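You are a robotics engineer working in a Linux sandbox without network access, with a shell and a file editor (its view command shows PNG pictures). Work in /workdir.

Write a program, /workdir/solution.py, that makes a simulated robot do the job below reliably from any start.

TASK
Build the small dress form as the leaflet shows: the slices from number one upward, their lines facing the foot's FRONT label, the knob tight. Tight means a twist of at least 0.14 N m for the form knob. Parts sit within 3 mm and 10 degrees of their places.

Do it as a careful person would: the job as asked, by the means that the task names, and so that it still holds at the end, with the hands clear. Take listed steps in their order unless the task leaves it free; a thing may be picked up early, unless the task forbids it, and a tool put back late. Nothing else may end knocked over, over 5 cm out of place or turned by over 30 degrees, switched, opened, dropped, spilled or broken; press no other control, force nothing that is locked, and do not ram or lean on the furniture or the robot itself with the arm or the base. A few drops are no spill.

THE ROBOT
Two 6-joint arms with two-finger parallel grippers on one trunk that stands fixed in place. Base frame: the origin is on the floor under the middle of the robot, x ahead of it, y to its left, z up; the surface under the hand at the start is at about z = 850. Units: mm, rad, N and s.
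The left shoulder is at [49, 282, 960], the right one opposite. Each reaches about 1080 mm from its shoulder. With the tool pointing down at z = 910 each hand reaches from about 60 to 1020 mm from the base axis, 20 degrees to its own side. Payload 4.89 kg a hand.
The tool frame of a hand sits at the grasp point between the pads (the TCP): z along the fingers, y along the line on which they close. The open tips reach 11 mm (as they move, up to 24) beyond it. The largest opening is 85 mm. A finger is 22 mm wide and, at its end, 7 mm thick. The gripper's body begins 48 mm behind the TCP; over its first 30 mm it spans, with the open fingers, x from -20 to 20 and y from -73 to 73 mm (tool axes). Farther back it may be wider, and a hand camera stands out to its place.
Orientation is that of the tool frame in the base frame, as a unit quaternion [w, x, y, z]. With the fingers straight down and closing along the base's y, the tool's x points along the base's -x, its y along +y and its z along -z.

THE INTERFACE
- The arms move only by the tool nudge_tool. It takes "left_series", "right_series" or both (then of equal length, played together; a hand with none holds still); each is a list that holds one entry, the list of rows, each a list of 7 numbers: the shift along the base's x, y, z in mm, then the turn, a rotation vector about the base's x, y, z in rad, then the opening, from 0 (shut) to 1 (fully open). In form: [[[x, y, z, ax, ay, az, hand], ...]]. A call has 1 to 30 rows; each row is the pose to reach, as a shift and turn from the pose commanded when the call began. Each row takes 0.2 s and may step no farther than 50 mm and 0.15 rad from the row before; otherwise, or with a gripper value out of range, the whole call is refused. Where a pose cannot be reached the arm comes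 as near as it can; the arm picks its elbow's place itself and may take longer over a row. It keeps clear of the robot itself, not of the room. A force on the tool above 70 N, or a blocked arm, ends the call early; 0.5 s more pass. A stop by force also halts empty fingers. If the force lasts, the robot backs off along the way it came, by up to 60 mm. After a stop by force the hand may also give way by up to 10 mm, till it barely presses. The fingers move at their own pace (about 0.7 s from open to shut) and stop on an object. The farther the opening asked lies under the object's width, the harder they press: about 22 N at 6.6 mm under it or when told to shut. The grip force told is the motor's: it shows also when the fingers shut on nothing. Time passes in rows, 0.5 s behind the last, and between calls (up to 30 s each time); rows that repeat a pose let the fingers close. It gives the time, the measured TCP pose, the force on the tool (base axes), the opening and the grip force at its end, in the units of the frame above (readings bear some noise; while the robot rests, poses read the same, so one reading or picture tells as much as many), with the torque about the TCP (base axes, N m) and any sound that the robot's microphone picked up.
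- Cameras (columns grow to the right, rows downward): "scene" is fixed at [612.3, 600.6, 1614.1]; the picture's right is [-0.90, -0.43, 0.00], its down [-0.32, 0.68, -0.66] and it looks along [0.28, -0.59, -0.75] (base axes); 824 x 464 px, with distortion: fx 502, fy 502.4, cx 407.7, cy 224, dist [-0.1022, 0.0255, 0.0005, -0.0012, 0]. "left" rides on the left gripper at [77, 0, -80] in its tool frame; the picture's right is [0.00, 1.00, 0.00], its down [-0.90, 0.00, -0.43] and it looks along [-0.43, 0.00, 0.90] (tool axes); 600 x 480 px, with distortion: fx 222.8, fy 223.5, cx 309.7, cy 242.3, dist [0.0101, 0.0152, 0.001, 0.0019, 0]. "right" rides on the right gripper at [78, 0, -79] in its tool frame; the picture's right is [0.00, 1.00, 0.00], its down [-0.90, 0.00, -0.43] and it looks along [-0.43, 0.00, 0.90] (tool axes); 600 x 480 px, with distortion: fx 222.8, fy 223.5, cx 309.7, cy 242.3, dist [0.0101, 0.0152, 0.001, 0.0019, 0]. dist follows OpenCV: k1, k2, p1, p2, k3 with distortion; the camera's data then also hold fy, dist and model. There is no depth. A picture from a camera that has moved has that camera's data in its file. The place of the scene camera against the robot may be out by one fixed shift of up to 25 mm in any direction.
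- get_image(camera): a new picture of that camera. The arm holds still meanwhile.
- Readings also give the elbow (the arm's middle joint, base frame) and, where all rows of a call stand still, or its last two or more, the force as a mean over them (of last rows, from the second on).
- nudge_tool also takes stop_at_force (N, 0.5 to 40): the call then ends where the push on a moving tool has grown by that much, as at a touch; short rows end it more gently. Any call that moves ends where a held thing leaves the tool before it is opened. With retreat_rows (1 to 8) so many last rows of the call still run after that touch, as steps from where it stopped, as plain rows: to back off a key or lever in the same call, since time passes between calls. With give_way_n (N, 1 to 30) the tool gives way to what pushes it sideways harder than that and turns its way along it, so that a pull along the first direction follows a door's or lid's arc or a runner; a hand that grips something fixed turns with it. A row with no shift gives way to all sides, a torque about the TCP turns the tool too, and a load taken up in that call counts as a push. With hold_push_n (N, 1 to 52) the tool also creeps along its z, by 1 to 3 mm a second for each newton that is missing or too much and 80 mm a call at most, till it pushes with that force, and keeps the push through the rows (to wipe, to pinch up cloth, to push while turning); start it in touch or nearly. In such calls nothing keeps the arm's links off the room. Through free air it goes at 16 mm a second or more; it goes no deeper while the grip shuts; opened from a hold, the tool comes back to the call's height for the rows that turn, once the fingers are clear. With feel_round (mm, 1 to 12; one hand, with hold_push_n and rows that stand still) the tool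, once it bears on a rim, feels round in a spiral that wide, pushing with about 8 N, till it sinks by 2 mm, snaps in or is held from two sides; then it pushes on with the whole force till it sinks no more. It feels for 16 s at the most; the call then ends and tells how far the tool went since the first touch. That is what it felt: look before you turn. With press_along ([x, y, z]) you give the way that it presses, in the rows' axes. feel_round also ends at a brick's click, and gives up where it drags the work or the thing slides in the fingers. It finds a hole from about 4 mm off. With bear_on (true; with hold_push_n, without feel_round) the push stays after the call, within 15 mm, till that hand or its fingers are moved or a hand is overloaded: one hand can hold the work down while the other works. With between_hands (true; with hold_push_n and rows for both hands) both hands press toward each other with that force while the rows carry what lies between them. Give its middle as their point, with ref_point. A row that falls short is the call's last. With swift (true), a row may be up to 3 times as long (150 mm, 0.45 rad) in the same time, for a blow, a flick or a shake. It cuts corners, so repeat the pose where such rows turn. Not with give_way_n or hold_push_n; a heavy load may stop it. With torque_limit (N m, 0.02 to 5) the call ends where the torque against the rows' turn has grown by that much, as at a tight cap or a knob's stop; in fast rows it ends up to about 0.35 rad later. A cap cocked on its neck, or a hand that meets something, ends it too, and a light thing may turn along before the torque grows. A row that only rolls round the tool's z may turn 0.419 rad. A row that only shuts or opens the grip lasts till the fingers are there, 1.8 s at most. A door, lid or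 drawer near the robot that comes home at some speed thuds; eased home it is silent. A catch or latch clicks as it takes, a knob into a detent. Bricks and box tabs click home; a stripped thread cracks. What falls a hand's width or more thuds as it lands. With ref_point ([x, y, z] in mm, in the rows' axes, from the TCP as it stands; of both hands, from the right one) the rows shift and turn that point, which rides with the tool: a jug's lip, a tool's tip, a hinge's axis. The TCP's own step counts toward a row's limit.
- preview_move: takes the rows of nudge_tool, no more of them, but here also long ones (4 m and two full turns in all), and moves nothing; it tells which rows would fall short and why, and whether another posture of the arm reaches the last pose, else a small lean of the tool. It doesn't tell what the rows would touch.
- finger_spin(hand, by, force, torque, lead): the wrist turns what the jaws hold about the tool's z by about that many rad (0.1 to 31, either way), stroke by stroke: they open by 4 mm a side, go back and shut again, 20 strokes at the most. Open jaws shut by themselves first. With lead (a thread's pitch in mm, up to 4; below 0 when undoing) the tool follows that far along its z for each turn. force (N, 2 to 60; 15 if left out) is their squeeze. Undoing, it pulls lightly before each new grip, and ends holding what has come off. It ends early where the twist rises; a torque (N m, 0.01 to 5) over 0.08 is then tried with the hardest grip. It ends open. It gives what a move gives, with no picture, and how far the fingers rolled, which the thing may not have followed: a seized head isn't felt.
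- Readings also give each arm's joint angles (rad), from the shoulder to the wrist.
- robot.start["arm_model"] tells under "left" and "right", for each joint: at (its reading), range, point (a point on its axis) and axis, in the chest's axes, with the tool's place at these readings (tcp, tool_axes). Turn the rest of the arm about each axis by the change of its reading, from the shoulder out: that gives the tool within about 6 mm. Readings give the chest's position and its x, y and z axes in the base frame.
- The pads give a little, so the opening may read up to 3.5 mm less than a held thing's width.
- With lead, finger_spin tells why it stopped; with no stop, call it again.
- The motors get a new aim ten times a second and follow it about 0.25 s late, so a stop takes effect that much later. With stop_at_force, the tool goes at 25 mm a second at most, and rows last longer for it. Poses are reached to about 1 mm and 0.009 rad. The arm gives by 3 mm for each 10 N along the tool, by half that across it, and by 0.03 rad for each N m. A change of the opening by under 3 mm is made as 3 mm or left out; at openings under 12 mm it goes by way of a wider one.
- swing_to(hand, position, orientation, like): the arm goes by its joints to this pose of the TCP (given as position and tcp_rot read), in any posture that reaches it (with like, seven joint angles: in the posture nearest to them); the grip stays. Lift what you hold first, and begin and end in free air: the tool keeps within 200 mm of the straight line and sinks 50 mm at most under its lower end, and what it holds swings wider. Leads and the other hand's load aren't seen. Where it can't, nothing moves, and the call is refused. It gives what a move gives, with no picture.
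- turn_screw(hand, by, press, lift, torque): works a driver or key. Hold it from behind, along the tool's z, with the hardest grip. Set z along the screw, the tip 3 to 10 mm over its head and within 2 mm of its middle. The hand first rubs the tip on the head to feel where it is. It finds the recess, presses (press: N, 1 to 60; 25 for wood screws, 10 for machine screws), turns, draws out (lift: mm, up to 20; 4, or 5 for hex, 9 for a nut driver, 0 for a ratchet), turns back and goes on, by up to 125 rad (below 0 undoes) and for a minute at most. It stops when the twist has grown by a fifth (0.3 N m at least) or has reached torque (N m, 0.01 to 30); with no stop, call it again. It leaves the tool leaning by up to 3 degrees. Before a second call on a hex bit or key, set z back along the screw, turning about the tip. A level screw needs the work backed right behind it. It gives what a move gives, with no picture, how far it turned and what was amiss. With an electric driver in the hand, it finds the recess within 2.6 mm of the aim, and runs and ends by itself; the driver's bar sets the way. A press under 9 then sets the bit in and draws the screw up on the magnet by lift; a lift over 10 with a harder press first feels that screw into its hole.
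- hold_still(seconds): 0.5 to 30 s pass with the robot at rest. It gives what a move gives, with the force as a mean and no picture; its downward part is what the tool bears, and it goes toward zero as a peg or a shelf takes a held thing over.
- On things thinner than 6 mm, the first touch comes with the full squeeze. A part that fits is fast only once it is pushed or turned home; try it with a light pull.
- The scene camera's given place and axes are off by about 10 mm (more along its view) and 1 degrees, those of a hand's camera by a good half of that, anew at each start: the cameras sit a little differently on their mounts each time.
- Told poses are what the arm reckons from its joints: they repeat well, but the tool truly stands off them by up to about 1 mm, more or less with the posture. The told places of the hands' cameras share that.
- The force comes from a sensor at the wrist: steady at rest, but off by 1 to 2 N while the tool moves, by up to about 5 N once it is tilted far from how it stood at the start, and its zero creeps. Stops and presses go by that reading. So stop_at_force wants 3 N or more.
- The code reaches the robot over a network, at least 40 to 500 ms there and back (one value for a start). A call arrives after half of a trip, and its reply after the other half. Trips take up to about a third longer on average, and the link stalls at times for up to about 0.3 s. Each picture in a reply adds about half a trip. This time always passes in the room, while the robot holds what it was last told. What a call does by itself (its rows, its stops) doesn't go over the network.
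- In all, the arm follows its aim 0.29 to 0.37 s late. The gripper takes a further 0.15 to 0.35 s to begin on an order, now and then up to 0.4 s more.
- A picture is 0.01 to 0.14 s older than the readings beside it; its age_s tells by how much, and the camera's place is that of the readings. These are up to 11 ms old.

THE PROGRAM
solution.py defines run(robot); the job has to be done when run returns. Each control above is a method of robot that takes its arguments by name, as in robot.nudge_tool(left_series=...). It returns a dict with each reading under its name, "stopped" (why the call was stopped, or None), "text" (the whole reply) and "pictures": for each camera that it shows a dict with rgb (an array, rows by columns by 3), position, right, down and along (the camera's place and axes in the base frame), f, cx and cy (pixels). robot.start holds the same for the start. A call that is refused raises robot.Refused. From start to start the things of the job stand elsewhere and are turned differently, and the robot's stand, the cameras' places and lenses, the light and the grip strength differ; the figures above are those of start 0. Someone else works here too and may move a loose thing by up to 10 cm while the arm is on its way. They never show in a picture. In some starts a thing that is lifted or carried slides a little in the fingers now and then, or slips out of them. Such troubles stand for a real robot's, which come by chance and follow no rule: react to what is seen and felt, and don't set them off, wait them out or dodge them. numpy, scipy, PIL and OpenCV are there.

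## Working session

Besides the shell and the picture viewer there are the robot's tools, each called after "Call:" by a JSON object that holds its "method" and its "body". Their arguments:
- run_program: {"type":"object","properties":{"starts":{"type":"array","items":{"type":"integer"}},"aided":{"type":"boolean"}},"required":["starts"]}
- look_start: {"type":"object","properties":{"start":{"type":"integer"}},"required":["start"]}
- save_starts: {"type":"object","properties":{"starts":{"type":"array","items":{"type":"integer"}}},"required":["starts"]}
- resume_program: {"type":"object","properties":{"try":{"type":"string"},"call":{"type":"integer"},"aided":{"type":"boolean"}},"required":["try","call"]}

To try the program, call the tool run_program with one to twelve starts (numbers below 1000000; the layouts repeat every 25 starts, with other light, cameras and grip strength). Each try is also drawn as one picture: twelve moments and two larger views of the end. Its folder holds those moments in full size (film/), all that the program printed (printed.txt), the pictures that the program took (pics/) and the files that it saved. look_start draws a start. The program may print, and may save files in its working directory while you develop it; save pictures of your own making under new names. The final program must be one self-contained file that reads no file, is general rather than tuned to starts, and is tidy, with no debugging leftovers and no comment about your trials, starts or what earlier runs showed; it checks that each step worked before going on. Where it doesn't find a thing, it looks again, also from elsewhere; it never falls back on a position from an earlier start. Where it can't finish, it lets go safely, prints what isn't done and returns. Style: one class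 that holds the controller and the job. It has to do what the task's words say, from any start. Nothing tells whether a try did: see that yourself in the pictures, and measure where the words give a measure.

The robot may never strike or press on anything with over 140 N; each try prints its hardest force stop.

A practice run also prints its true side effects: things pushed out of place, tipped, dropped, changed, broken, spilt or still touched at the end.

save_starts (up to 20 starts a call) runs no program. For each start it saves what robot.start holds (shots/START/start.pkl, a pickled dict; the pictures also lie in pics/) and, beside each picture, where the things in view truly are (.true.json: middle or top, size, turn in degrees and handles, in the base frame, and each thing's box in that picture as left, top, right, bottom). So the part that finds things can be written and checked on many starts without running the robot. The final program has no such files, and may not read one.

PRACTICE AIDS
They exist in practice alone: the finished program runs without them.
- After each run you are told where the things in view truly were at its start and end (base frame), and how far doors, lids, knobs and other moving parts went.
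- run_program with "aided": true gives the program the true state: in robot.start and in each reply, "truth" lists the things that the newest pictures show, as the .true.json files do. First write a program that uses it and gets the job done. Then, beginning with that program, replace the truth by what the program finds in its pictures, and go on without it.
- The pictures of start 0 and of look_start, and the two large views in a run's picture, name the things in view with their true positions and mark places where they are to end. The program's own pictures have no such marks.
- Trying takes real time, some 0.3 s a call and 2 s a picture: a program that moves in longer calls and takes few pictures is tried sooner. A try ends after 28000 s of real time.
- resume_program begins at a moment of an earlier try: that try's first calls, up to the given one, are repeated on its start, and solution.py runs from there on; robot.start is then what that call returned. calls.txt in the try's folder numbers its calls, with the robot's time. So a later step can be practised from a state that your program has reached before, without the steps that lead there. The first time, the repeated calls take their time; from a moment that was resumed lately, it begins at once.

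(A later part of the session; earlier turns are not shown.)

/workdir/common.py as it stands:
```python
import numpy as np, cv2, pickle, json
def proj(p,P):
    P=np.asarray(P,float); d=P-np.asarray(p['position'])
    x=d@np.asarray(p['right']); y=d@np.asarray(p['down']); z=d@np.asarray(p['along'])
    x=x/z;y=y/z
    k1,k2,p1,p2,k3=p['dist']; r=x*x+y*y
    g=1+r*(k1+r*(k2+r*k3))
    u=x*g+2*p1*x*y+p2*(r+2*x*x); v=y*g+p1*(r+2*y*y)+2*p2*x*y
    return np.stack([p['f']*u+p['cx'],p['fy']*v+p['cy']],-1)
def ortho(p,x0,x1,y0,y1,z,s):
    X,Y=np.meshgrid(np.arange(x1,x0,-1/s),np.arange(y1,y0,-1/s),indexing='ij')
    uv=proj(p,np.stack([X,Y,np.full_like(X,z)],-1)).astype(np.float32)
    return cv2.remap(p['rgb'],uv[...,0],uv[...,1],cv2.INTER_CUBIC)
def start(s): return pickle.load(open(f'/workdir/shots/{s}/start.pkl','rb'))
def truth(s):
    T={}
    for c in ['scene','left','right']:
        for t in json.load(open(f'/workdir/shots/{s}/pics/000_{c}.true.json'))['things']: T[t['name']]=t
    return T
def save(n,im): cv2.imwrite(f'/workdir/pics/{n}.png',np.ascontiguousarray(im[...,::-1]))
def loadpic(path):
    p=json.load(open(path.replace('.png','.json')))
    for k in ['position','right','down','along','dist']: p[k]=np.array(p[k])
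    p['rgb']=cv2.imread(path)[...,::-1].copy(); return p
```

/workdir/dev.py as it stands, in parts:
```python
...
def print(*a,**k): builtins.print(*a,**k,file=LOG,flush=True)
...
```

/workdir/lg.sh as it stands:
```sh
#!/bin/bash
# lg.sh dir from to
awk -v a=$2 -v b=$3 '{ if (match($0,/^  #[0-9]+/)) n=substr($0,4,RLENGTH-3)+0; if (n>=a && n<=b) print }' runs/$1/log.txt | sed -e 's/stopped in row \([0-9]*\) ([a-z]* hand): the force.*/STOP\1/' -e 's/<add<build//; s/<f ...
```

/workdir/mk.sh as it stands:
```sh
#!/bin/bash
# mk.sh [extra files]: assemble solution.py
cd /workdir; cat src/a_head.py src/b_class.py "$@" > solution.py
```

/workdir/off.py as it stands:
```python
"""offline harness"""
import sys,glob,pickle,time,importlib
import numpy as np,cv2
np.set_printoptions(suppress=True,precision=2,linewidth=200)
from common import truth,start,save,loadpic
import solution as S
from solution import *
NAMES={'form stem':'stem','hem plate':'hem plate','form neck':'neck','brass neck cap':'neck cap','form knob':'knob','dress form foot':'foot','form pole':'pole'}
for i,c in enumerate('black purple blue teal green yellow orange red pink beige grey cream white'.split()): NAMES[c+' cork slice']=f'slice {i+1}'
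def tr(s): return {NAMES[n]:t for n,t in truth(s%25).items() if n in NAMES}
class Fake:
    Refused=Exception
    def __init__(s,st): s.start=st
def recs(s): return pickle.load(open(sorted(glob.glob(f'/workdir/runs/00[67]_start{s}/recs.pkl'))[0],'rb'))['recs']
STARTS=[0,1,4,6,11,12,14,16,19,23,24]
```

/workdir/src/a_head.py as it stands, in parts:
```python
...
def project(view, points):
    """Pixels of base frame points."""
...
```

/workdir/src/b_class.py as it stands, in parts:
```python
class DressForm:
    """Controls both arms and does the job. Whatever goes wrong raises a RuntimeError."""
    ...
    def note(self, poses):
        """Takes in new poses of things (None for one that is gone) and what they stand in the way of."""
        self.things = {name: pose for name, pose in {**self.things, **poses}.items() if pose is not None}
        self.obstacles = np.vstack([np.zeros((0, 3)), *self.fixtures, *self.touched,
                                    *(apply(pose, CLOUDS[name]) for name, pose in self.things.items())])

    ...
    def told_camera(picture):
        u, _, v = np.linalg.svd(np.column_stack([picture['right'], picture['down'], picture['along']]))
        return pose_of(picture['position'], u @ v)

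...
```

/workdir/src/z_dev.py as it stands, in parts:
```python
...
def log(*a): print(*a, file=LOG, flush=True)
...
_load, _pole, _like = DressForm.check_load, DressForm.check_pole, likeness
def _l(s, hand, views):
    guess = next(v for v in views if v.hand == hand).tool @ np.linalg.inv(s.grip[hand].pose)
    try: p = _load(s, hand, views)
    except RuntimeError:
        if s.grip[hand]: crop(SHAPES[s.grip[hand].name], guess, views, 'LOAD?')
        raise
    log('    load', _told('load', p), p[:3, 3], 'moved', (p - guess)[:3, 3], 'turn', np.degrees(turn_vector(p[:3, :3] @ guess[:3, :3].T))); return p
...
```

Call:
{"method": "run_program", "body": {"starts": [103,105,107,109,110,113,115,116,117,118,120,123]}}

```text
start 103: the program ran to its end; ended at 164 s after 69 calls; force stops 0; side effects: form stem is still touched; picture: runs/028_start103/film.png
truly, at the start (base frame, mm): form pole middle [679.0, 14.0, 875.0], turned 0.0 degrees; form stem middle [922.0, 121.0, 860.0], turned -126.0 degrees; hem plate middle [728.0, 153.0, 864.0], turned 5.0 degrees; black cork slice middle [771.0, -238.0, 865.0], turned -90.0 degrees; purple cork slice middle [861.0, 278.0, 865.0], turned -90.0 degrees; blue cork slice middle [772.0, -354.0, 865.0], turned -90.0 degrees; teal cork slice middle [858.0, 394.0, 865.0], turned -90.0 degrees; green cork slice middle [759.0, -146.0, 865.0], turned 19.0 degrees; yellow cork slice middle [680.0, 278.0, 865.0], turned -90.0 degrees; orange cork slice middle [663.0, -344.0, 865.0], turned -117.0 degrees; red cork slice middle [680.0, 394.0, 865.0], turned -90.0 degrees; pink cork slice middle [853.0, -354.0, 865.0], turned -90.0 degrees; beige cork slice middle [767.0, 278.0, 865.0], turned -90.0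 degrees; grey cork slice middle [682.0, -238.0, 865.0], turned -90.0 degrees; cream cork slice middle [771.0, 394.0, 865.0], turned -90.0 degrees; white cork slice middle [858.0, -238.0, 865.0], turned -90.0 degrees
truly, at the end (base frame, mm): form pole middle [805.0, 17.0, 1001.0], turned 90.0 degrees; form stem middle [691.0, 57.0, 924.0], turned 92.0 degrees; hem plate middle [728.0, 153.0, 864.0], turned 5.0 degrees; black cork slice middle [771.0, -238.0, 865.0], turned -90.0 degrees; purple cork slice middle [861.0, 278.0, 865.0], turned -90.0 degrees; blue cork slice middle [772.0, -354.0, 865.0], turned -90.0 degrees; green cork slice middle [759.0, -146.0, 865.0], turned 19.0 degrees; orange cork slice middle [663.0, -344.0, 865.0], turned -117.0 degrees; pink cork slice middle [853.0, -354.0, 865.0], turned -90.0 degrees; beige cork slice middle [767.0, 278.0, 865.0], turned -90.0 degrees; grey cork slice middle [682.0, -238.0, 865.0], turned -90.0 degrees; white cork slice middle [858.0, -238.0, 865.0], turned -90.0 degrees; form neck middle [937.0, -57.0, 858.0], turned -84.0 degrees; brass neck cap middle [948.0, 51.0, 854.0], turned -166.0 degrees; form knob middle [858.0, -150.0, 871.0], turned -90.0 degrees; dress form kit board middle [770.0, 20.0, 860.0], turned -90.0 degrees
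                                          ~~~~~~~~~~^^^^^^
  File "solution.py", line 1197, in fetch
    self.set_down(way.hand, way.goal)
    ~~~~~~~~~~~~~^^^^^^^^^^^^^^^^^^^^
  File "solution.py", line 1176, in set_down
    self.check_load(hand, [self.look(hand)], needed=False)
    ~~~~~~~~~~~~~~~^^^^^^^^^^^^^^^^^^^^^^^^^^^^^^^^^^^^^^^
TypeError: _l() got an unexpected keyword argument 'needed'

calls 69 real 378 built 1

start 105: the program ran to its end; ended at 158 s after 68 calls; force stops 0; side effects: form stem is still touched; picture: runs/028_start105/film.png
truly, at the start (base frame, mm): form pole middle [729.0, 14.0, 875.0], turned 0.0 degrees; form stem middle [971.0, 147.0, 860.0], turned -6.0 degrees; hem plate middle [738.0, 164.0, 864.0], turned -105.0 degrees; black cork slice middle [821.0, -238.0, 865.0], turned -90.0 degrees; purple cork slice middle [911.0, 278.0, 865.0], turned -90.0 degrees; blue cork slice middle [822.0, -354.0, 865.0], turned -90.0 degrees; teal cork slice middle [908.0, 394.0, 865.0], turned -90.0 degrees; green cork slice middle [810.0, -157.0, 865.0], turned 178.0 degrees; yellow cork slice middle [750.0, 270.0, 865.0], turned 95.0 degrees; orange cork slice middle [730.0, -354.0, 865.0], turned -90.0 degrees; red cork slice middle [730.0, 394.0, 865.0], turned -90.0 degrees; pink cork slice middle [898.0, -350.0, 865.0], turned 89.0 degrees; beige cork slice middle [817.0, 278.0, 865.0], turned -90.0 degrees; grey cork slice middle [732.0, -238.0, 865.0], turned -90.0 degrees; cream cork slice middle [821.0, 394.0, 865.0], turned -90.0 degrees; white cork slice middle [915.0, -265.0, 865.0], turned 24.0 degrees
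truly, at the end (base frame, mm): form pole middle [858.0, 20.0, 1001.0], turned 90.0 degrees; form stem middle [745.0, 59.0, 924.0], turned -90.0 degrees; hem plate middle [738.0, 164.0, 864.0], turned -105.0 degrees; black cork slice middle [821.0, -238.0, 865.0], turned -90.0 degrees; purple cork slice middle [911.0, 278.0, 865.0], turned -90.0 degrees; blue cork slice middle [822.0, -354.0, 865.0], turned -90.0 degrees; teal cork slice middle [908.0, 394.0, 865.0], turned -90.0 degrees; green cork slice middle [810.0, -157.0, 865.0], turned 179.0 degrees; yellow cork slice middle [750.0, 270.0, 865.0], turned 95.0 degrees; orange cork slice middle [730.0, -354.0, 865.0], turned -90.0 degrees; red cork slice middle [730.0, 394.0, 865.0], turned -90.0 degrees; pink cork slice middle [898.0, -350.0, 865.0], turned 89.0 degrees; beige cork slice middle [817.0, 278.0, 865.0], turned -90.0 degrees; grey cork slice middle [732.0, -238.0, 865.0], turned -90.0 degrees; cream cork slice middle [821.0, 394.0, 865.0], turned -90.0 degrees; form neck middle [1008.0, -68.0, 858.0], turned 132.0 degrees
                                          ~~~~~~~~~~^^^^^^
  File "solution.py", line 1197, in fetch
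    self.set_down(way.hand, way.goal)
    ~~~~~~~~~~~~~^^^^^^^^^^^^^^^^^^^^
  File "solution.py", line 1176, in set_down
    self.check_load(hand, [self.look(hand)], needed=False)
    ~~~~~~~~~~~~~~~^^^^^^^^^^^^^^^^^^^^^^^^^^^^^^^^^^^^^^^
TypeError: _l() got an unexpected keyword argument 'needed'

calls 68 real 367 built 1

start 107: the program ran to its end; ended at 460 s after 223 calls; force stops 0; side effects: form black is still touched; picture: runs/028_start107/film.png
truly, at the start (base frame, mm): form pole middle [679.0, 14.0, 875.0], turned 0.0 degrees; form stem middle [845.0, 199.0, 869.0], turned -75.0 degrees; hem plate middle [682.0, 173.0, 864.0], turned 127.0 degrees; black cork slice middle [775.0, -246.0, 865.0], turned 44.0 degrees; purple cork slice middle [868.0, 261.0, 865.0], turned -2.0 degrees; blue cork slice middle [772.0, -354.0, 865.0], turned -90.0 degrees; teal cork slice middle [858.0, 394.0, 865.0], turned -90.0 degrees; green cork slice middle [761.0, -147.0, 865.0], turned -2.0 degrees; yellow cork slice middle [680.0, 278.0, 865.0], turned -90.0 degrees; orange cork slice middle [680.0, -354.0, 865.0], turned -90.0 degrees; red cork slice middle [680.0, 394.0, 865.0], turned -90.0 degrees; pink cork slice middle [853.0, -354.0, 865.0], turned -90.0 degrees; beige cork slice middle [767.0, 278.0, 865.0], turned -90.0 degrees; grey cork slice middle [682.0, -238.0, 865.0], turned -90.0 degrees; cream cork slice middle [768.0, 423.0, 865.0], turned 149.0 degrees; white cork slice middle [858.0, -238.0, 865.0], turned -90.0 degrees
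truly, at the end (base frame, mm): form pole middle [809.0, 24.0, 1001.0], turned 90.0 degrees; hem plate middle [806.0, 21.0, 918.0], turned 88.0 degrees; black cork slice middle [752.0, 335.0, 919.0], turned -123.0 degrees; purple cork slice middle [868.0, 261.0, 865.0], turned -2.0 degrees; blue cork slice middle [772.0, -354.0, 865.0], turned -90.0 degrees; teal cork slice middle [858.0, 394.0, 865.0], turned -90.0 degrees; green cork slice middle [761.0, -147.0, 865.0], turned -2.0 degrees; yellow cork slice middle [680.0, 278.0, 865.0], turned -90.0 degrees; orange cork slice middle [680.0, -354.0, 865.0], turned -90.0 degrees; red cork slice middle [680.0, 394.0, 865.0], turned -90.0 degrees; pink cork slice middle [853.0, -354.0, 865.0], turned -90.0 degrees; beige cork slice middle [760.0, 209.0, 865.0], turned -93.0 degrees; grey cork slice middle [682.0, -238.0, 865.0], turned -90.0 degrees; cream cork slice middle [769.0, 423.0, 865.0], turned 149.0 degrees; white cork slice middle [859.0, -238.0, 865.0], turned -90.0 degrees; form neck middle [954.0, -23.0, 858.0], turned -177.0 degrees
the hem plate slipped out of the fingers
                                          ~~~~~~~~~~^^^^^^
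  File "solution.py", line 1197, in fetch
    self.set_down(way.hand, way.goal)
    ~~~~~~~~~~~~~^^^^^^^^^^^^^^^^^^^^
  File "solution.py", line 1176, in set_down
    self.check_load(hand, [self.look(hand)], needed=False)
    ~~~~~~~~~~~~~~~^^^^^^^^^^^^^^^^^^^^^^^^^^^^^^^^^^^^^^^
TypeError: _l() got an unexpected keyword argument 'needed'

calls 223 real 911 built 3

start 109: the program ran to its end; ended at 201 s after 87 calls; force stops 0; side effects: form pole is still touched; picture: runs/028_start109/film.png
truly, at the start (base frame, mm): form pole middle [729.0, 14.0, 875.0], turned 0.0 degrees; form stem middle [917.0, 124.0, 869.0], turned -87.0 degrees; hem plate middle [708.0, 177.0, 864.0], turned -12.0 degrees; black cork slice middle [834.0, -239.0, 865.0], turned 165.0 degrees; purple cork slice middle [911.0, 278.0, 865.0], turned -90.0 degrees; blue cork slice middle [822.0, -354.0, 865.0], turned -90.0 degrees; teal cork slice middle [908.0, 394.0, 865.0], turned -90.0 degrees; green cork slice middle [831.0, -133.0, 865.0], turned 11.0 degrees; yellow cork slice middle [730.0, 278.0, 865.0], turned -90.0 degrees; orange cork slice middle [730.0, -354.0, 865.0], turned -90.0 degrees; red cork slice middle [730.0, 394.0, 865.0], turned -90.0 degrees; pink cork slice middle [903.0, -354.0, 865.0], turned -90.0 degrees; beige cork slice middle [830.0, 268.0, 865.0], turned 106.0 degrees; grey cork slice middle [732.0, -238.0, 865.0], turned -90.0 degrees; cream cork slice middle [821.0, 394.0, 865.0], turned -90.0 degrees; white cork slice middle [928.0, -257.0, 865.0], turned 176.0 degrees
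truly, at the end (base frame, mm): form pole middle [729.0, 14.0, 931.0], turned 0.0 degrees; form stem middle [917.0, 124.0, 869.0], turned -88.0 degrees; hem plate middle [708.0, 177.0, 864.0], turned -12.0 degrees; black cork slice middle [834.0, -239.0, 865.0], turned 165.0 degrees; purple cork slice middle [911.0, 278.0, 865.0], turned -90.0 degrees; blue cork slice middle [822.0, -354.0, 865.0], turned -90.0 degrees; teal cork slice middle [908.0, 394.0, 865.0], turned -90.0 degrees; green cork slice middle [831.0, -133.0, 865.0], turned 11.0 degrees; yellow cork slice middle [730.0, 278.0, 865.0], turned -90.0 degrees; orange cork slice middle [730.0, -354.0, 865.0], turned -90.0 degrees; red cork slice middle [730.0, 394.0, 865.0], turned -90.0 degrees; pink cork slice middle [903.0, -354.0, 865.0], turned -90.0 degrees; beige cork slice middle [830.0, 268.0, 865.0], turned 106.0 degrees; grey cork slice middle [732.0, -238.0, 865.0], turned -90.0 degrees; cream cork slice middle [821.0, 394.0, 865.0], turned -90.0 degrees; white cork slice middle [928.0, -257.0, 865.0], turned 176.0 degrees
the pole would not go into the socket
ree_hands()
    ~~~~~~~~~~~~~~~^^
  File "solution.py", line 1375, in free_hands
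    self.set_down(hand, self.grip[hand].source)
    ~~~~~~~~~~~~~^^^^^^^^^^^^^^^^^^^^^^^^^^^^^^
  File "solution.py", line 1176, in set_down
    self.check_load(hand, [self.look(hand)], needed=False)
    ~~~~~~~~~~~~~~~^^^^^^^^^^^^^^^^^^^^^^^^^^^^^^^^^^^^^^^
TypeError: _l() got an unexpected keyword argument 'needed'

calls 87 real 444 built 0

start 110: the program ran to its end; ended at 529 s after 191 calls; force stops 0; side effects: form green is still touched; picture: runs/028_start110/film.png
truly, at the start (base frame, mm): form pole middle [679.0, -36.0, 875.0], turned 0.0 degrees; form stem middle [942.0, 93.0, 860.0], turned 61.0 degrees; hem plate middle [736.0, 99.0, 864.0], turned 153.0 degrees; black cork slice middle [771.0, -288.0, 865.0], turned -90.0 degrees; purple cork slice middle [861.0, 228.0, 865.0], turned -90.0 degrees; blue cork slice middle [772.0, -404.0, 865.0], turned -90.0 degrees; teal cork slice middle [858.0, 344.0, 865.0], turned -90.0 degrees; green cork slice middle [760.0, -155.0, 865.0], turned 114.0 degrees; yellow cork slice middle [680.0, 228.0, 865.0], turned -90.0 degrees; orange cork slice middle [666.0, -397.0, 865.0], turned 0.0 degrees; red cork slice middle [667.0, 325.0, 865.0], turned 93.0 degrees; pink cork slice middle [853.0, -404.0, 865.0], turned -90.0 degrees; beige cork slice middle [759.0, 232.0, 865.0], turned 85.0 degrees; grey cork slice middle [686.0, -269.0, 865.0], turned 96.0 degrees; cream cork slice middle [771.0, 344.0, 865.0], turned -90.0 degrees; white cork slice middle [858.0, -288.0, 865.0], turned -90.0 degrees
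truly, at the end (base frame, mm): form pole middle [806.0, -31.0, 1001.0], turned 90.0 degrees; black cork slice middle [807.0, -30.0, 929.0], turned -90.0 degrees; purple cork slice middle [809.0, -30.0, 942.0], turned -89.0 degrees; blue cork slice middle [807.0, -31.0, 955.0], turned -89.0 degrees; teal cork slice middle [806.0, -31.0, 968.0], turned -89.0 degrees; green cork slice middle [724.0, -192.0, 921.0], turned -89.0 degrees; yellow cork slice middle [680.0, 228.0, 865.0], turned -90.0 degrees; orange cork slice middle [666.0, -397.0, 865.0], turned 0.0 degrees; red cork slice middle [667.0, 325.0, 865.0], turned 93.0 degrees; pink cork slice middle [853.0, -404.0, 865.0], turned -90.0 degrees; beige cork slice middle [759.0, 232.0, 865.0], turned 85.0 degrees; grey cork slice middle [686.0, -269.0, 865.0], turned 96.0 degrees; cream cork slice middle [771.0, 344.0, 865.0], turned -90.0 degrees; white cork slice middle [859.0, -288.0, 865.0], turned -90.0 degrees; form neck middle [973.0, -128.0, 858.0], turned 133.0 degrees; brass neck cap middle [938.0, 174.0, 854.0], turned 163.0 degrees
                                          ~~~~~~~~~~^^^^^^
  File "solution.py", line 1197, in fetch
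    self.set_down(way.hand, way.goal)
    ~~~~~~~~~~~~~^^^^^^^^^^^^^^^^^^^^
  File "solution.py", line 1176, in set_down
    self.check_load(hand, [self.look(hand)], needed=False)
    ~~~~~~~~~~~~~~~^^^^^^^^^^^^^^^^^^^^^^^^^^^^^^^^^^^^^^^
TypeError: _l() got an unexpected keyword argument 'needed'

calls 191 real 1088 built 7

start 113: the program ran to its end; ended at 874 s after 402 calls; force stops 0; side effects: form white is still touched; picture: runs/028_start113/film.png
truly, at the start (base frame, mm): form pole middle [729.0, -36.0, 875.0], turned 0.0 degrees; form stem middle [986.0, 165.0, 860.0], turned 71.0 degrees; hem plate middle [788.0, 87.0, 864.0], turned 130.0 degrees; black cork slice middle [821.0, -288.0, 865.0], turned -90.0 degrees; purple cork slice middle [911.0, 228.0, 865.0], turned -90.0 degrees; blue cork slice middle [822.0, -404.0, 865.0], turned -90.0 degrees; teal cork slice middle [908.0, 344.0, 865.0], turned -90.0 degrees; green cork slice middle [801.0, -161.0, 865.0], turned -138.0 degrees; yellow cork slice middle [730.0, 228.0, 865.0], turned -90.0 degrees; orange cork slice middle [730.0, -404.0, 865.0], turned -90.0 degrees; red cork slice middle [731.0, 326.0, 865.0], turned -174.0 degrees; pink cork slice middle [903.0, -404.0, 865.0], turned -90.0 degrees; beige cork slice middle [817.0, 228.0, 865.0], turned -90.0 degrees; grey cork slice middle [715.0, -293.0, 865.0], turned 124.0 degrees; cream cork slice middle [821.0, 344.0, 865.0], turned -90.0 degrees; white cork slice middle [897.0, -307.0, 865.0], turned 41.0 degrees
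truly, at the end (base frame, mm): form pole middle [855.0, -30.0, 1001.0], turned 90.0 degrees; hem plate middle [856.0, -30.0, 918.0], turned 91.0 degrees; black cork slice middle [857.0, -30.0, 929.0], turned -89.0 degrees; purple cork slice middle [858.0, -30.0, 942.0], turned -90.0 degrees; blue cork slice middle [857.0, -30.0, 955.0], turned -90.0 degrees; teal cork slice middle [856.0, -30.0, 968.0], turned -90.0 degrees; green cork slice middle [854.0, -30.0, 981.0], turned -90.0 degrees; yellow cork slice middle [854.0, -30.0, 994.0], turned -90.0 degrees; orange cork slice middle [853.0, -30.0, 1007.0], turned -90.0 degrees; red cork slice middle [854.0, -30.0, 1019.0], turned -90.0 degrees; pink cork slice middle [850.0, -30.0, 1032.0], turned -90.0 degrees; beige cork slice middle [853.0, -29.0, 1045.0], turned -90.0 degrees; grey cork slice middle [855.0, -30.0, 1058.0], turned -90.0 degrees; cream cork slice middle [857.0, -29.0, 1071.0], turned -90.0 degrees; white cork slice middle [748.0, -311.0, 920.0], turned -90.0 degrees; form neck middle [901.0, -134.0, 867.0], turned -54.0 degrees
                                          ~~~~~~~~~~^^^^^^
  File "solution.py", line 1197, in fetch
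    self.set_down(way.hand, way.goal)
    ~~~~~~~~~~~~~^^^^^^^^^^^^^^^^^^^^
  File "solution.py", line 1176, in set_down
    self.check_load(hand, [self.look(hand)], needed=False)
    ~~~~~~~~~~~~~~~^^^^^^^^^^^^^^^^^^^^^^^^^^^^^^^^^^^^^^^
TypeError: _l() got an unexpected keyword argument 'needed'

calls 402 real 1808 built 15

start 115: the program ran to its end; ended at 1314 s after 576 calls; force stops 0; side effects: form white is still touched; picture: runs/028_start115/film.png
truly, at the start (base frame, mm): form pole middle [679.0, -86.0, 875.0], turned 0.0 degrees; form stem middle [955.0, 7.0, 860.0], turned -162.0 degrees; hem plate middle [746.0, 88.0, 864.0], turned -85.0 degrees; black cork slice middle [771.0, -338.0, 865.0], turned -90.0 degrees; purple cork slice middle [861.0, 178.0, 865.0], turned -90.0 degrees; blue cork slice middle [772.0, -454.0, 865.0], turned -90.0 degrees; teal cork slice middle [858.0, 294.0, 865.0], turned -90.0 degrees; green cork slice middle [769.0, -222.0, 865.0], turned -90.0 degrees; yellow cork slice middle [680.0, 178.0, 865.0], turned -90.0 degrees; orange cork slice middle [680.0, -454.0, 865.0], turned -90.0 degrees; red cork slice middle [680.0, 294.0, 865.0], turned -90.0 degrees; pink cork slice middle [853.0, -454.0, 865.0], turned -90.0 degrees; beige cork slice middle [764.0, 198.0, 865.0], turned 72.0 degrees; grey cork slice middle [682.0, -338.0, 865.0], turned -90.0 degrees; cream cork slice middle [776.0, 328.0, 865.0], turned 121.0 degrees; white cork slice middle [850.0, -370.0, 865.0], turned 92.0 degrees
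truly, at the end (base frame, mm): form pole middle [805.0, -79.0, 1001.0], turned 90.0 degrees; hem plate middle [805.0, -80.0, 918.0], turned -93.0 degrees; black cork slice middle [806.0, -79.0, 929.0], turned -90.0 degrees; purple cork slice middle [807.0, -79.0, 942.0], turned -90.0 degrees; blue cork slice middle [806.0, -79.0, 955.0], turned -90.0 degrees; teal cork slice middle [805.0, -79.0, 968.0], turned -90.0 degrees; green cork slice middle [803.0, -79.0, 981.0], turned -90.0 degrees; yellow cork slice middle [803.0, -80.0, 994.0], turned -90.0 degrees; orange cork slice middle [803.0, -79.0, 1007.0], turned -90.0 degrees; red cork slice middle [802.0, -80.0, 1019.0], turned -90.0 degrees; pink cork slice middle [800.0, -79.0, 1032.0], turned -90.0 degrees; beige cork slice middle [801.0, -80.0, 1045.0], turned -90.0 degrees; grey cork slice middle [804.0, -79.0, 1058.0], turned -90.0 degrees; cream cork slice middle [806.0, -80.0, 1071.0], turned -90.0 degrees; white cork slice middle [697.0, -360.0, 920.0], turned -90.0 degrees; form neck middle [889.0, -180.0, 867.0], turned -19.0 degrees
the stem is not on its seat
the hem plate slipped out of the fingers
the fingers met something beside the slice 6
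the slice 11 slipped out of the fingers
the slice 11 slipped out of the fingers
the slice 13 slipped out of the fingers
                                          ~~~~~~~~~~^^^^^^
  File "solution.py", line 1197, in fetch
    self.set_down(way.hand, way.goal)
    ~~~~~~~~~~~~~^^^^^^^^^^^^^^^^^^^^
  File "solution.py", line 1176, in set_down
    self.check_load(hand, [self.look(hand)], needed=False)
    ~~~~~~~~~~~~~~~^^^^^^^^^^^^^^^^^^^^^^^^^^^^^^^^^^^^^^^
TypeError: _l() got an unexpected keyword argument 'needed'

calls 576 real 2265 built 15

start 116: the program ran to its end; ended at 436 s after 191 calls; force stops 0; side effects: form green is still touched; picture: runs/028_start116/film.png
truly, at the start (base frame, mm): form pole middle [679.0, 64.0, 875.0], turned 0.0 degrees; form stem middle [951.0, 77.0, 860.0], turned 112.0 degrees; hem plate middle [770.0, 212.0, 864.0], turned -90.0 degrees; black cork slice middle [771.0, -188.0, 865.0], turned -90.0 degrees; purple cork slice middle [861.0, 328.0, 865.0], turned -90.0 degrees; blue cork slice middle [772.0, -304.0, 865.0], turned -90.0 degrees; teal cork slice middle [858.0, 444.0, 865.0], turned -90.0 degrees; green cork slice middle [754.0, -76.0, 865.0], turned 111.0 degrees; yellow cork slice middle [680.0, 328.0, 865.0], turned -90.0 degrees; orange cork slice middle [688.0, -283.0, 865.0], turned -38.0 degrees; red cork slice middle [680.0, 444.0, 865.0], turned -90.0 degrees; pink cork slice middle [853.0, -304.0, 865.0], turned -90.0 degrees; beige cork slice middle [767.0, 328.0, 865.0], turned -90.0 degrees; grey cork slice middle [682.0, -188.0, 865.0], turned -90.0 degrees; cream cork slice middle [767.0, 426.0, 865.0], turned -32.0 degrees; white cork slice middle [858.0, -208.0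, 865.0], turned 106.0 degrees
truly, at the end (base frame, mm): form pole middle [805.0, 70.0, 1001.0], turned 90.0 degrees; black cork slice middle [807.0, 70.0, 929.0], turned -90.0 degrees; purple cork slice middle [808.0, 70.0, 942.0], turned -90.0 degrees; blue cork slice middle [807.0, 70.0, 955.0], turned -90.0 degrees; teal cork slice middle [806.0, 70.0, 968.0], turned -90.0 degrees; green cork slice middle [695.0, -90.0, 920.0], turned -90.0 degrees; orange cork slice middle [688.0, -283.0, 865.0], turned -38.0 degrees; pink cork slice middle [853.0, -304.0, 865.0], turned -90.0 degrees; grey cork slice middle [682.0, -188.0, 865.0], turned -90.0 degrees; white cork slice middle [858.0, -208.0, 865.0], turned 107.0 degrees; form neck middle [950.0, -308.0, 862.0], turned 114.0 degrees; brass neck cap middle [931.0, 190.0, 854.0], turned 153.0 degrees; form knob middle [858.0, -100.0, 871.0], turned -90.0 degrees; dress form kit board middle [770.0, 70.0, 860.0], turned -90.0 degrees; dress form foot middle [805.0, 70.0, 876.0], turned -90.0 degrees; leather tab middle [950.0, -125.0, 852.0], turned -173.0 degrees
                                          ~~~~~~~~~~^^^^^^
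  File "solution.py", line 1197, in fetch
    self.set_down(way.hand, way.goal)
    ~~~~~~~~~~~~~^^^^^^^^^^^^^^^^^^^^
  File "solution.py", line 1176, in set_down
    self.check_load(hand, [self.look(hand)], needed=False)
    ~~~~~~~~~~~~~~~^^^^^^^^^^^^^^^^^^^^^^^^^^^^^^^^^^^^^^^
TypeError: _l() got an unexpected keyword argument 'needed'

calls 191 real 890 built 7

start 117: the program ran to its end; ended at 163 s after 70 calls; force stops 0; side effects: form stem is still touched; picture: runs/028_start117/film.png
truly, at the start (base frame, mm): form pole middle [679.0, 64.0, 875.0], turned 0.0 degrees; form stem middle [950.0, 125.0, 860.0], turned 155.0 degrees; hem plate middle [735.0, 189.0, 864.0], turned -117.0 degrees; black cork slice middle [771.0, -188.0, 865.0], turned -90.0 degrees; purple cork slice middle [867.0, 311.0, 865.0], turned -159.0 degrees; blue cork slice middle [772.0, -304.0, 865.0], turned -90.0 degrees; teal cork slice middle [852.0, 462.0, 865.0], turned -175.0 degrees; green cork slice middle [769.0, -72.0, 865.0], turned -90.0 degrees; yellow cork slice middle [680.0, 328.0, 865.0], turned -90.0 degrees; orange cork slice middle [692.0, -285.0, 865.0], turned -119.0 degrees; red cork slice middle [680.0, 444.0, 865.0], turned -90.0 degrees; pink cork slice middle [853.0, -304.0, 865.0], turned -90.0 degrees; beige cork slice middle [755.0, 316.0, 865.0], turned -102.0 degrees; grey cork slice middle [682.0, -188.0, 865.0], turned -90.0 degrees; cream cork slice middle [771.0, 444.0, 865.0], turned -90.0 degrees; white cork slice middle [858.0, -188.0, 865.0], turned -90.0 degrees
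truly, at the end (base frame, mm): form pole middle [805.0, 70.0, 1001.0], turned 90.0 degrees; form stem middle [694.0, 113.0, 923.0], turned -90.0 degrees; hem plate middle [735.0, 189.0, 864.0], turned -117.0 degrees; black cork slice middle [771.0, -188.0, 865.0], turned -90.0 degrees; purple cork slice middle [867.0, 311.0, 865.0], turned -159.0 degrees; blue cork slice middle [772.0, -304.0, 865.0], turned -90.0 degrees; teal cork slice middle [852.0, 462.0, 865.0], turned -175.0 degrees; green cork slice middle [769.0, -72.0, 865.0], turned -90.0 degrees; yellow cork slice middle [680.0, 328.0, 865.0], turned -90.0 degrees; orange cork slice middle [692.0, -285.0, 865.0], turned -119.0 degrees; red cork slice middle [680.0, 444.0, 865.0], turned -90.0 degrees; pink cork slice middle [853.0, -304.0, 865.0], turned -90.0 degrees; beige cork slice middle [797.0, 345.0, 865.0], turned -104.0 degrees; grey cork slice middle [682.0, -188.0, 865.0], turned -90.0 degrees; white cork slice middle [858.0, -188.0, 865.0], turned -90.0 degrees; form neck middle [934.0, -277.0, 862.0], turned -152.0 degrees
                                          ~~~~~~~~~~^^^^^^
  File "solution.py", line 1197, in fetch
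    self.set_down(way.hand, way.goal)
    ~~~~~~~~~~~~~^^^^^^^^^^^^^^^^^^^^
  File "solution.py", line 1176, in set_down
    self.check_load(hand, [self.look(hand)], needed=False)
    ~~~~~~~~~~~~~~~^^^^^^^^^^^^^^^^^^^^^^^^^^^^^^^^^^^^^^^
TypeError: _l() got an unexpected keyword argument 'needed'

calls 70 real 334 built 1

start 118: the program ran to its end; ended at 163 s after 69 calls; force stops 0; side effects: form stem is still touched; picture: runs/028_start118/film.png
truly, at the start (base frame, mm): form pole middle [729.0, -86.0, 875.0], turned 0.0 degrees; form stem middle [996.0, 133.0, 860.0], turned -128.0 degrees; hem plate middle [736.0, -92.0, 864.0], turned 157.0 degrees; black cork slice middle [824.0, -326.0, 865.0], turned -172.0 degrees; purple cork slice middle [911.0, 178.0, 865.0], turned -90.0 degrees; blue cork slice middle [822.0, -454.0, 865.0], turned -90.0 degrees; teal cork slice middle [908.0, 294.0, 865.0], turned -90.0 degrees; green cork slice middle [822.0, -233.0, 865.0], turned 92.0 degrees; yellow cork slice middle [730.0, 178.0, 865.0], turned -90.0 degrees; orange cork slice middle [730.0, -454.0, 865.0], turned -90.0 degrees; red cork slice middle [730.0, 294.0, 865.0], turned -90.0 degrees; pink cork slice middle [903.0, -454.0, 865.0], turned -90.0 degrees; beige cork slice middle [817.0, 178.0, 865.0], turned -90.0 degrees; grey cork slice middle [732.0, -338.0, 865.0], turned -90.0 degrees; cream cork slice middle [821.0, 294.0, 865.0], turned -90.0 degrees; white cork slice middle [908.0, -338.0, 865.0], turned -90.0 degrees
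truly, at the end (base frame, mm): form pole middle [855.0, -80.0, 1001.0], turned 90.0 degrees; form stem middle [747.0, 118.0, 924.0], turned 90.0 degrees; hem plate middle [736.0, -92.0, 864.0], turned 157.0 degrees; black cork slice middle [824.0, -326.0, 865.0], turned -172.0 degrees; purple cork slice middle [911.0, 178.0, 865.0], turned -90.0 degrees; blue cork slice middle [822.0, -454.0, 865.0], turned -90.0 degrees; teal cork slice middle [908.0, 294.0, 865.0], turned -90.0 degrees; green cork slice middle [822.0, -233.0, 865.0], turned 92.0 degrees; yellow cork slice middle [730.0, 178.0, 865.0], turned -90.0 degrees; orange cork slice middle [730.0, -454.0, 865.0], turned -90.0 degrees; red cork slice middle [730.0, 294.0, 865.0], turned -90.0 degrees; pink cork slice middle [903.0, -454.0, 865.0], turned -90.0 degrees; beige cork slice middle [817.0, 178.0, 865.0], turned -90.0 degrees; grey cork slice middle [732.0, -338.0, 865.0], turned -90.0 degrees; cream cork slice middle [821.0, 294.0, 865.0], turned -90.0 degrees; white cork slice middle [908.0, -338.0, 865.0], turned -90.0 degrees
                                          ~~~~~~~~~~^^^^^^
  File "solution.py", line 1197, in fetch
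    self.set_down(way.hand, way.goal)
    ~~~~~~~~~~~~~^^^^^^^^^^^^^^^^^^^^
  File "solution.py", line 1176, in set_down
    self.check_load(hand, [self.look(hand)], needed=False)
    ~~~~~~~~~~~~~~~^^^^^^^^^^^^^^^^^^^^^^^^^^^^^^^^^^^^^^^
TypeError: _l() got an unexpected keyword argument 'needed'

calls 69 real 394 built 1

start 120: the program ran to its end; ended at 1391 s after 572 calls; force stops 0; side effects: none; picture: runs/028_start120/film.png
truly, at the start (base frame, mm): form pole middle [679.0, -35.0, 875.0], turned 0.0 degrees; form stem middle [898.0, 85.0, 869.0], turned 151.0 degrees; hem plate middle [648.0, 8.0, 864.0], turned 100.0 degrees; black cork slice middle [771.0, -288.0, 865.0], turned -90.0 degrees; purple cork slice middle [861.0, 228.0, 865.0], turned -90.0 degrees; blue cork slice middle [772.0, -404.0, 865.0], turned -90.0 degrees; teal cork slice middle [858.0, 344.0, 865.0], turned -90.0 degrees; green cork slice middle [769.0, -172.0, 865.0], turned -90.0 degrees; yellow cork slice middle [680.0, 228.0, 865.0], turned -90.0 degrees; orange cork slice middle [664.0, -394.0, 865.0], turned -121.0 degrees; red cork slice middle [673.0, 362.0, 865.0], turned 179.0 degrees; pink cork slice middle [853.0, -404.0, 865.0], turned -90.0 degrees; beige cork slice middle [767.0, 228.0, 865.0], turned -90.0 degrees; grey cork slice middle [682.0, -288.0, 865.0], turned -90.0 degrees; cream cork slice middle [771.0, 344.0, 865.0], turned -90.0 degrees; white cork slice middle [858.0, -288.0, 865.0], turned -90.0 degrees
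truly, at the end (base frame, mm): form pole middle [805.0, -30.0, 1001.0], turned 88.0 degrees; form stem middle [804.0, -30.0, 903.0], turned -90.0 degrees; hem plate middle [805.0, -30.0, 918.0], turned 90.0 degrees; black cork slice middle [805.0, -30.0, 929.0], turned -91.0 degrees; purple cork slice middle [807.0, -30.0, 942.0], turned -91.0 degrees; blue cork slice middle [806.0, -30.0, 955.0], turned -91.0 degrees; teal cork slice middle [805.0, -30.0, 968.0], turned -91.0 degrees; green cork slice middle [804.0, -30.0, 981.0], turned -90.0 degrees; yellow cork slice middle [803.0, -30.0, 994.0], turned -91.0 degrees; orange cork slice middle [804.0, -30.0, 1007.0], turned -91.0 degrees; red cork slice middle [803.0, -30.0, 1020.0], turned -91.0 degrees; pink cork slice middle [801.0, -30.0, 1032.0], turned -91.0 degrees; beige cork slice middle [803.0, -30.0, 1045.0], turned -92.0 degrees; grey cork slice middle [806.0, -30.0, 1058.0], turned -92.0 degrees; cream cork slice middle [807.0, -30.0, 1071.0], turned -92.0 degrees; white cork slice middle [806.0, -30.0, 1084.0], turned -92.0 degrees
the dress form is built
calls 572 real 4822 built 19

start 123: the program ran to its end; ended at 542 s after 229 calls; force stops 0; side effects: none; picture: runs/028_start123/film.png
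truly, at the start (base frame, mm): form pole middle [679.0, -186.0, 875.0], turned 0.0 degrees; form stem middle [956.0, 28.0, 860.0], turned -29.0 degrees; hem plate middle [671.0, 3.0, 864.0], turned -7.0 degrees; black cork slice middle [771.0, -438.0, 865.0], turned -90.0 degrees; purple cork slice middle [861.0, 78.0, 865.0], turned -90.0 degrees; blue cork slice middle [772.0, -554.0, 865.0], turned -90.0 degrees; teal cork slice middle [876.0, 205.0, 865.0], turned 81.0 degrees; green cork slice middle [769.0, -322.0, 865.0], turned -90.0 degrees; yellow cork slice middle [680.0, 78.0, 865.0], turned -90.0 degrees; orange cork slice middle [680.0, -554.0, 865.0], turned -90.0 degrees; red cork slice middle [682.0, 209.0, 865.0], turned -141.0 degrees; pink cork slice middle [853.0, -554.0, 865.0], turned -90.0 degrees; beige cork slice middle [767.0, 78.0, 865.0], turned -90.0 degrees; grey cork slice middle [682.0, -438.0, 865.0], turned -90.0 degrees; cream cork slice middle [783.0, 217.0, 865.0], turned -103.0 degrees; white cork slice middle [858.0, -438.0, 865.0], turned -90.0 degrees
truly, at the end (base frame, mm): form pole middle [805.0, -180.0, 1001.0], turned 91.0 degrees; form stem middle [1004.0, 86.0, 860.0], turned -43.0 degrees; hem plate middle [671.0, 3.0, 864.0], turned -7.0 degrees; black cork slice middle [771.0, -438.0, 865.0], turned -90.0 degrees; purple cork slice middle [861.0, 78.0, 865.0], turned -90.0 degrees; blue cork slice middle [772.0, -554.0, 865.0], turned -90.0 degrees; teal cork slice middle [876.0, 205.0, 865.0], turned 81.0 degrees; green cork slice middle [769.0, -322.0, 865.0], turned -90.0 degrees; yellow cork slice middle [680.0, 78.0, 865.0], turned -90.0 degrees; orange cork slice middle [680.0, -554.0, 865.0], turned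 -90.0 degrees; red cork slice middle [682.0, 209.0, 865.0], turned -141.0 degrees; pink cork slice middle [853.0, -554.0, 865.0], turned -90.0 degrees; beige cork slice middle [767.0, 78.0, 865.0], turned -90.0 degrees; grey cork slice middle [682.0, -438.0, 865.0], turned -90.0 degrees; cream cork slice middle [783.0, 217.0, 865.0], turned -103.0 degrees; white cork slice middle [858.0, -438.0, 865.0], turned -90.0 degrees
the stem lies where no hand can take it
the stem lies where no hand can take it
the stem lies where no hand can take it
the stem lies where no hand can take it
not done: stem, hem plate, slice 1, slice 2, slice 3, slice 4, slice 5, slice 6, slice 7, slice 8, slice 9, slice 10, slice 11, slice 12, slice 13, neck, neck cap, knob, tightening the knob
calls 229 real 826 built 1
```

```bash
cd /workdir && sed -i 's/def _l(s, hand, views):/def _l(s, hand, views, **k):/; s/try: p = _load(s, hand, views)/try: p = _load(s, hand, views, **k)/' src/z_dev.py && cat > kn.py <<'E'
import sys,re
for s in sys.argv[1:]:
    L=open(f'runs/{s}/log.txt').read().split('\n')
    i=next((k for k,l in enumerate(L) if l.startswith('== add knob')),None)
    if i is None: continue
    out=[]; shut=None; pecks=0; base=None
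    for l in L[i:]:
        m=re.match(r'\s+#(\d+) (\d+)s (\S+) ([lr]) \[(.*?)\] F \[(.*?)\] T \[(.*?)\] w ([\d.]+) ?(.*)',l)
        if not m:
            if l.startswith(('RESULT','AGAIN','HOLD','!!')) or 'fit screw' in l or 'top' in l: out.append('<'+re.sub(' +',' ',l.strip())[:70]+'>')
            continue
        who=m[3]; tz=float(m[7].split(',')[2]); note=m[9]
        if who.startswith('rise<start_knob') and 'stopped' in note: out.append('p')
        elif who.startswith('open_to<hold_form'): out.append(f'hold{m[8]}')
        elif who.startswith('stroke'): shut=(tz,re.search(r'stopped in row (\d+)',note),m[8])
        elif who.startswith('open_to<stroke'): out.append(f'{round(100*(shut[0]-tz))}'+('S'+shut[1][1] if shut[1] else '')+(f'w{shut[2]}' if not 25<float(shut[2])<28 else ''))
        elif who.startswith('open_to<screw_down'): base=tz; out.append(f'[{round(100*tz)}]')
        elif who.startswith('screw_down<tighten') and float(m[8])<30: out.append(f'u{round(100*(tz-base))}')
        if re.search('heard|leant|reach',note): out.append('{'+note[:60]+'}')
    print(s[-3:],' '.join(out))
E
python3 kn.py 028_start120; grep "== add knob\|real" runs/028_start120/log.txt | tail -2; ./lg.sh 028_start109 41 90 | cut -c1-150 | head -40
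```

```text
120 hold43.5 <top 0.68 [ 802.8 -30.3 1125. ] off [-1.5 -0.3]> p p p p p p p p p p 4 3 -1 1 -1 5 2 0 -1 5 3 3 1 1 -1 -8 0 2 3 -2 4 3 4 2 -3S9 2S7 <fit screw_down 0.77 at [ 803.7 -29.8 1147.2] moved [-0.5 0.2 -0.3]> <RESULT True> [-4] [-2] u1 u-8 u-12 u-5 u-13 u-21 u-21 u-19 [-3] <AGAIN> 20S18 <HOLD True> 28 <HOLD True>
== add knob #420 real 1828s
== hold_form left #430 real 1865s
 #41 118s go<pick r [729.1 7.7 946.6] F [ 1.1 1.6 -1.4] w 27.6 
 fit pick 0.86 at [728.2 147.5 874.2] moved [-0.7 1.2 0. ]
 #43 120s pick r [729.1 8.8 916.2] F [ 0.9 1.8 -1.1] w 27.6 
 #44 122s pick r [729.3 8.8 891.2] F [ 1. 1.7 -1. ] w 27.6 
 #45 124s open_to<pick<fetch r [729.3 8.8 891.3] F [ 0.9 1.6 -0.8] w 12.0 
 #46 126s rise<pick<fetch r [728.8 8.9 946.7] F [ 0.9 1.8 -2. ] w 12.0 
 #47 128s go<insert_pole r [ 729.2 8.9 1100.3] F [ 0.8 1.6 -1.9] w 12.0 
 #48 133s go<insert_pole r [ 840.4 22.1 1100. ] F [-0.5 1.5 -1.5] w 12.0 
 #49 135s go<insert_pole r [ 840.6 22.2 1049.8] F [-0.1 1.7 -1.6] w 12.0 
 #50 140s go<insert_pole<add l [854. 125.9 980. ] F [ 1.1 -0.2 3.1] w 85.2 
 load 0.85 [854.3 22.1 909.9] moved [-0.9 0.5 0. ] turn [-0.2 0.7 1.2]
 fit insert_pole 0.66 at [855.7 19.5 893. ] moved [ 0.8 -1.2 0. ]
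 #53 142s insert_pole<add<attempt r [ 840.7 20.3 1044.5] F [-0.3 1.6 -1.5] w 12.0 
 #54 145s rise<insert_pole<add r [ 840.7 20.2 1025.1] F [ 0.3 1.9 -1.5] w 12.0 
 #55 147s lower<insert_pole<add r [ 840.9 20.1 1013.6] F [-0.2 1.8 -1.2] w 12.0 
 #56 150s lower<insert_pole<add r [ 840.6 20.3 1006.7] F [-0.5 1.4 2.1] w 12.0 
 #57 152s insert_pole<add<attempt r [ 840.6 20.3 1044.5] F [-0.1 1.5 -1.9] w 12.0 
 load 0.84 [855.3 19.3 904.4] moved [-0.3 0.1 0. ] turn [0. 0.1 1.2]
 fit insert_pole 0.65 at [856. 19.2 893. ] moved [ 0.2 -0.3 0. ]
 #60 154s insert_pole<add<attempt r [ 840.7 20.5 1044.2] F [-0.3 1.4 -1.8] w 12.0 
 #61 157s rise<insert_pole<add r [ 840.6 20.5 1028.1] F [-1.2 1.6 3.2] w 12.0 STOP9
 #62 159s insert_pole<add<attempt r [ 841.1 20.2 1044.3] F [-0.7 1.6 -1.7] w 12.0 
 load 0.85 [856. 19.4 904.5] moved [-0.2 0. 0. ] turn [0. 0.1 0.6]
 fit insert_pole 0.66 at [856. 19.4 893. ] moved [0.1 0.2 0. ]
 #65 162s insert_pole<add<attempt r [ 840.6 21.6 1044.1] F [-0.8 1.6 -1.7] w 12.0 
 #66 164s rise<insert_pole<add r [ 840.8 21.5 1027.9] F [-1.6 0.5 3.4] w 12.0 STOP9
 #67 166s insert_pole<add<attempt r [ 840.7 21.5 1044.5] F [-0.6 1.6 -1.7] w 12.0 
 load 0.84 [855.9 20.5 904.7] moved [-0.2 -0.2 0. ] turn [-0.1 0.1 0.1]
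 fit insert_pole 0.68 at [856. 19.2 893. ] moved [-0.1 -0.2 0. ]
 #70 169s insert_pole<add<attempt r [ 840.8 19.2 1044.3] F [-0.7 1.7 -1.8] w 12.0 
 #71 171s rise<insert_pole<add r [ 840.4 19.4 1028.1] F [-0.8 2.6 3.1] w 12.0 STOP9
 #72 173s insert_pole<add<attempt r [ 841.3 19. 1043.9] F [-0.5 1.6 -2.2] w 12.0 
 load 0.87 [856.5 19.1 904. ] moved [-0.4 0.3 0. ] turn [0.1 0.1 0.1]
 fit insert_pole 0.66 at [855.9 19.3 893. ] moved [-0.1 0. 0. ]
 #75 176s insert_pole<add<attempt r [ 839.6 19.9 1043.7] F [-0.6 1.5 -1.9] w 12.0 
 #76 178s rise<insert_pole<add r [ 839.3 20. 1027.7] F [0. 1.6 0.3] w 12.0 STOP8
 #77 180s insert_pole<add<attempt r [ 839.6 20.2 1045. ] F [-0.1 1.5 -2.1] w 12.0 
 load 0.87 [855.1 19.2 905.3] moved [-0.1 0. 0. ] turn [ 0. -0. -0.5]
 fit insert_pole 0.67 at [856.4 19.3 893. ] moved [0.5 0. 0. ]
 #80 182s insert_pole<add<attempt r [ 842.8 19.9 1044.6] F [-0.5 1.8 -1.8] w 12.0 
```

```bash
cd /workdir && ./lg.sh 028_start123 58 130 | grep -v 'look_from\|slice\|hem' | cut -c1-150 | head -30; grep -n "TROUBLE" runs/028_start115/log.txt; grep -n "leant\|heard\|out of reach" runs/028*/log.txt | cut -c1-230
```

```text
 #58 136s rise<let_go<insert_pole r [ 790.5 -180.6 1012.2] F [ 1.3 2.6 -1.1] w 28.1 
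 #59 138s let_go<insert_pole<add r [ 738.6 -181.4 1042. ] F [ 1. 2.8 -0.8] w 28.1 
== add stem #59 real 305s
 plan stem left lean 25 open 42.742619142794574 stage [696.4 -59.8 879. ]
 #60 142s go<pick r [ 450. -399.9 1150. ] F [-0.5 0.5 -0. ] w 28.1 
 #61 144s go<pick l [952.3 32.8 936. ] F [0.4 0.5 0.9] w 43.2 
 fit pick 0.00 at [956. 27.8 870. ] moved [0. 0. 0.]
== find stem #62 real 316s
 found stem [1003.6 85.5 860. ] yaw 137 tilt 0
!! TROUBLE the stem lies where no hand can take it #65
== recover stem #65 real 329s
 like stem -0.13 [ 803.6 -180. 913. ]
 like foot 0.70 [ 804.7 -180.5 893. ]
 stock 
 foot [ 805.1 -179.8 881. ] yaw -89 tilt 0 
 neck [ 942. -355.1 861.2] yaw 73 tilt 0 
 neck cap [884.8 -65.9 864. ] yaw 66 tilt 0 
 stem [1004. 85.7 860. ] yaw 136 tilt 0 
 knob [ 857.9 -349.9 871.5] yaw 1 tilt 0
== add stem #107 real 444s
!! TROUBLE the stem lies where no hand can take it #107
== recover stem #107 real 445s
 like stem -0.17 [ 803.5 -181. 913. ]
 like foot 0.67 [ 804.7 -180.6 893. ]
151:!! TROUBLE the stem is not on its seat #107
197:!! TROUBLE the hem plate slipped out of the fingers #124
370:!! TROUBLE the fingers met something beside the slice 6 #232
584:!! TROUBLE the slice 11 slipped out of the fingers #386
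648:!! TROUBLE the slice 11 slipped out of the fingers #435
770:!! TROUBLE the slice 13 slipped out of the fingers #526
runs/028_start115/log.txt:195:  #123 278s thread<add<attempt l [ 803.4  -71.5 1162.7] F [-0.6 -0.5 -1.6] T [-0.16, -0.03, -0.05] w 38.4 heard: thud | stopped in row 4 (left hand): the held thing left the tool; the commanded pose i
```

```bash
cd /workdir && cat > t28.py <<'E'
from off import *
ims=[]
for s in (23,0,1,4,8,12,14,19,5):
    st=start(s); T=tr(s); c=np.array(T['pole']['centre'],float); B=c+[91,6,0]; B[2]=850
    p=st['pictures']['scene']; d=DressForm(Fake(st))
    v=SimpleNamespace(camera=d.told_camera(p),focal=np.array([p['f'],p['fy']]),centre=np.array([p['cx'],p['cy']])-.5,dist=np.array(p['dist'],float))
    im=p['rgb'].copy()
    for x,col in ((126,(0,255,0)),(241,(255,0,0)),(300,(0,0,255)),(350,(255,0,255))):
        for q in project(v,[B+(x,y,0) for y in range(-500,501,20)]): cv2.circle(im,tuple(q.round().astype(int)),1,col,-1)
    ims.append(cv2.resize(im,(660,372)))
save('a',np.vstack([np.hstack(ims[i:i+3]) for i in (0,3,6)]))
E
./mk.sh; OMP_NUM_THREADS=1 python3 t28.py; python3 - <<'E'
import json,glob,collections
from common import truth
import numpy as np
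R=collections.defaultdict(list)
for s in range(25):
    T=truth(s); c=np.array(T['form pole']['centre'])+[91,6,0]
    for n,t in T.items():
        if 'slice' not in n: R[n].append(np.array(t['centre'])-c*[1,1,0])
for n,v in R.items(): v=np.array(v); print(n,len(v),v.min(0).round(),v.max(0).round())
E
```

```text
form pole 25 [-91.  -6. 875.] [-91.  -6. 875.]
form stem 25 [ 75.   7. 860.] [186. 233. 869.]
hem plate 25 [-128.  -12.  863.] [ 29. 434. 864.]
```

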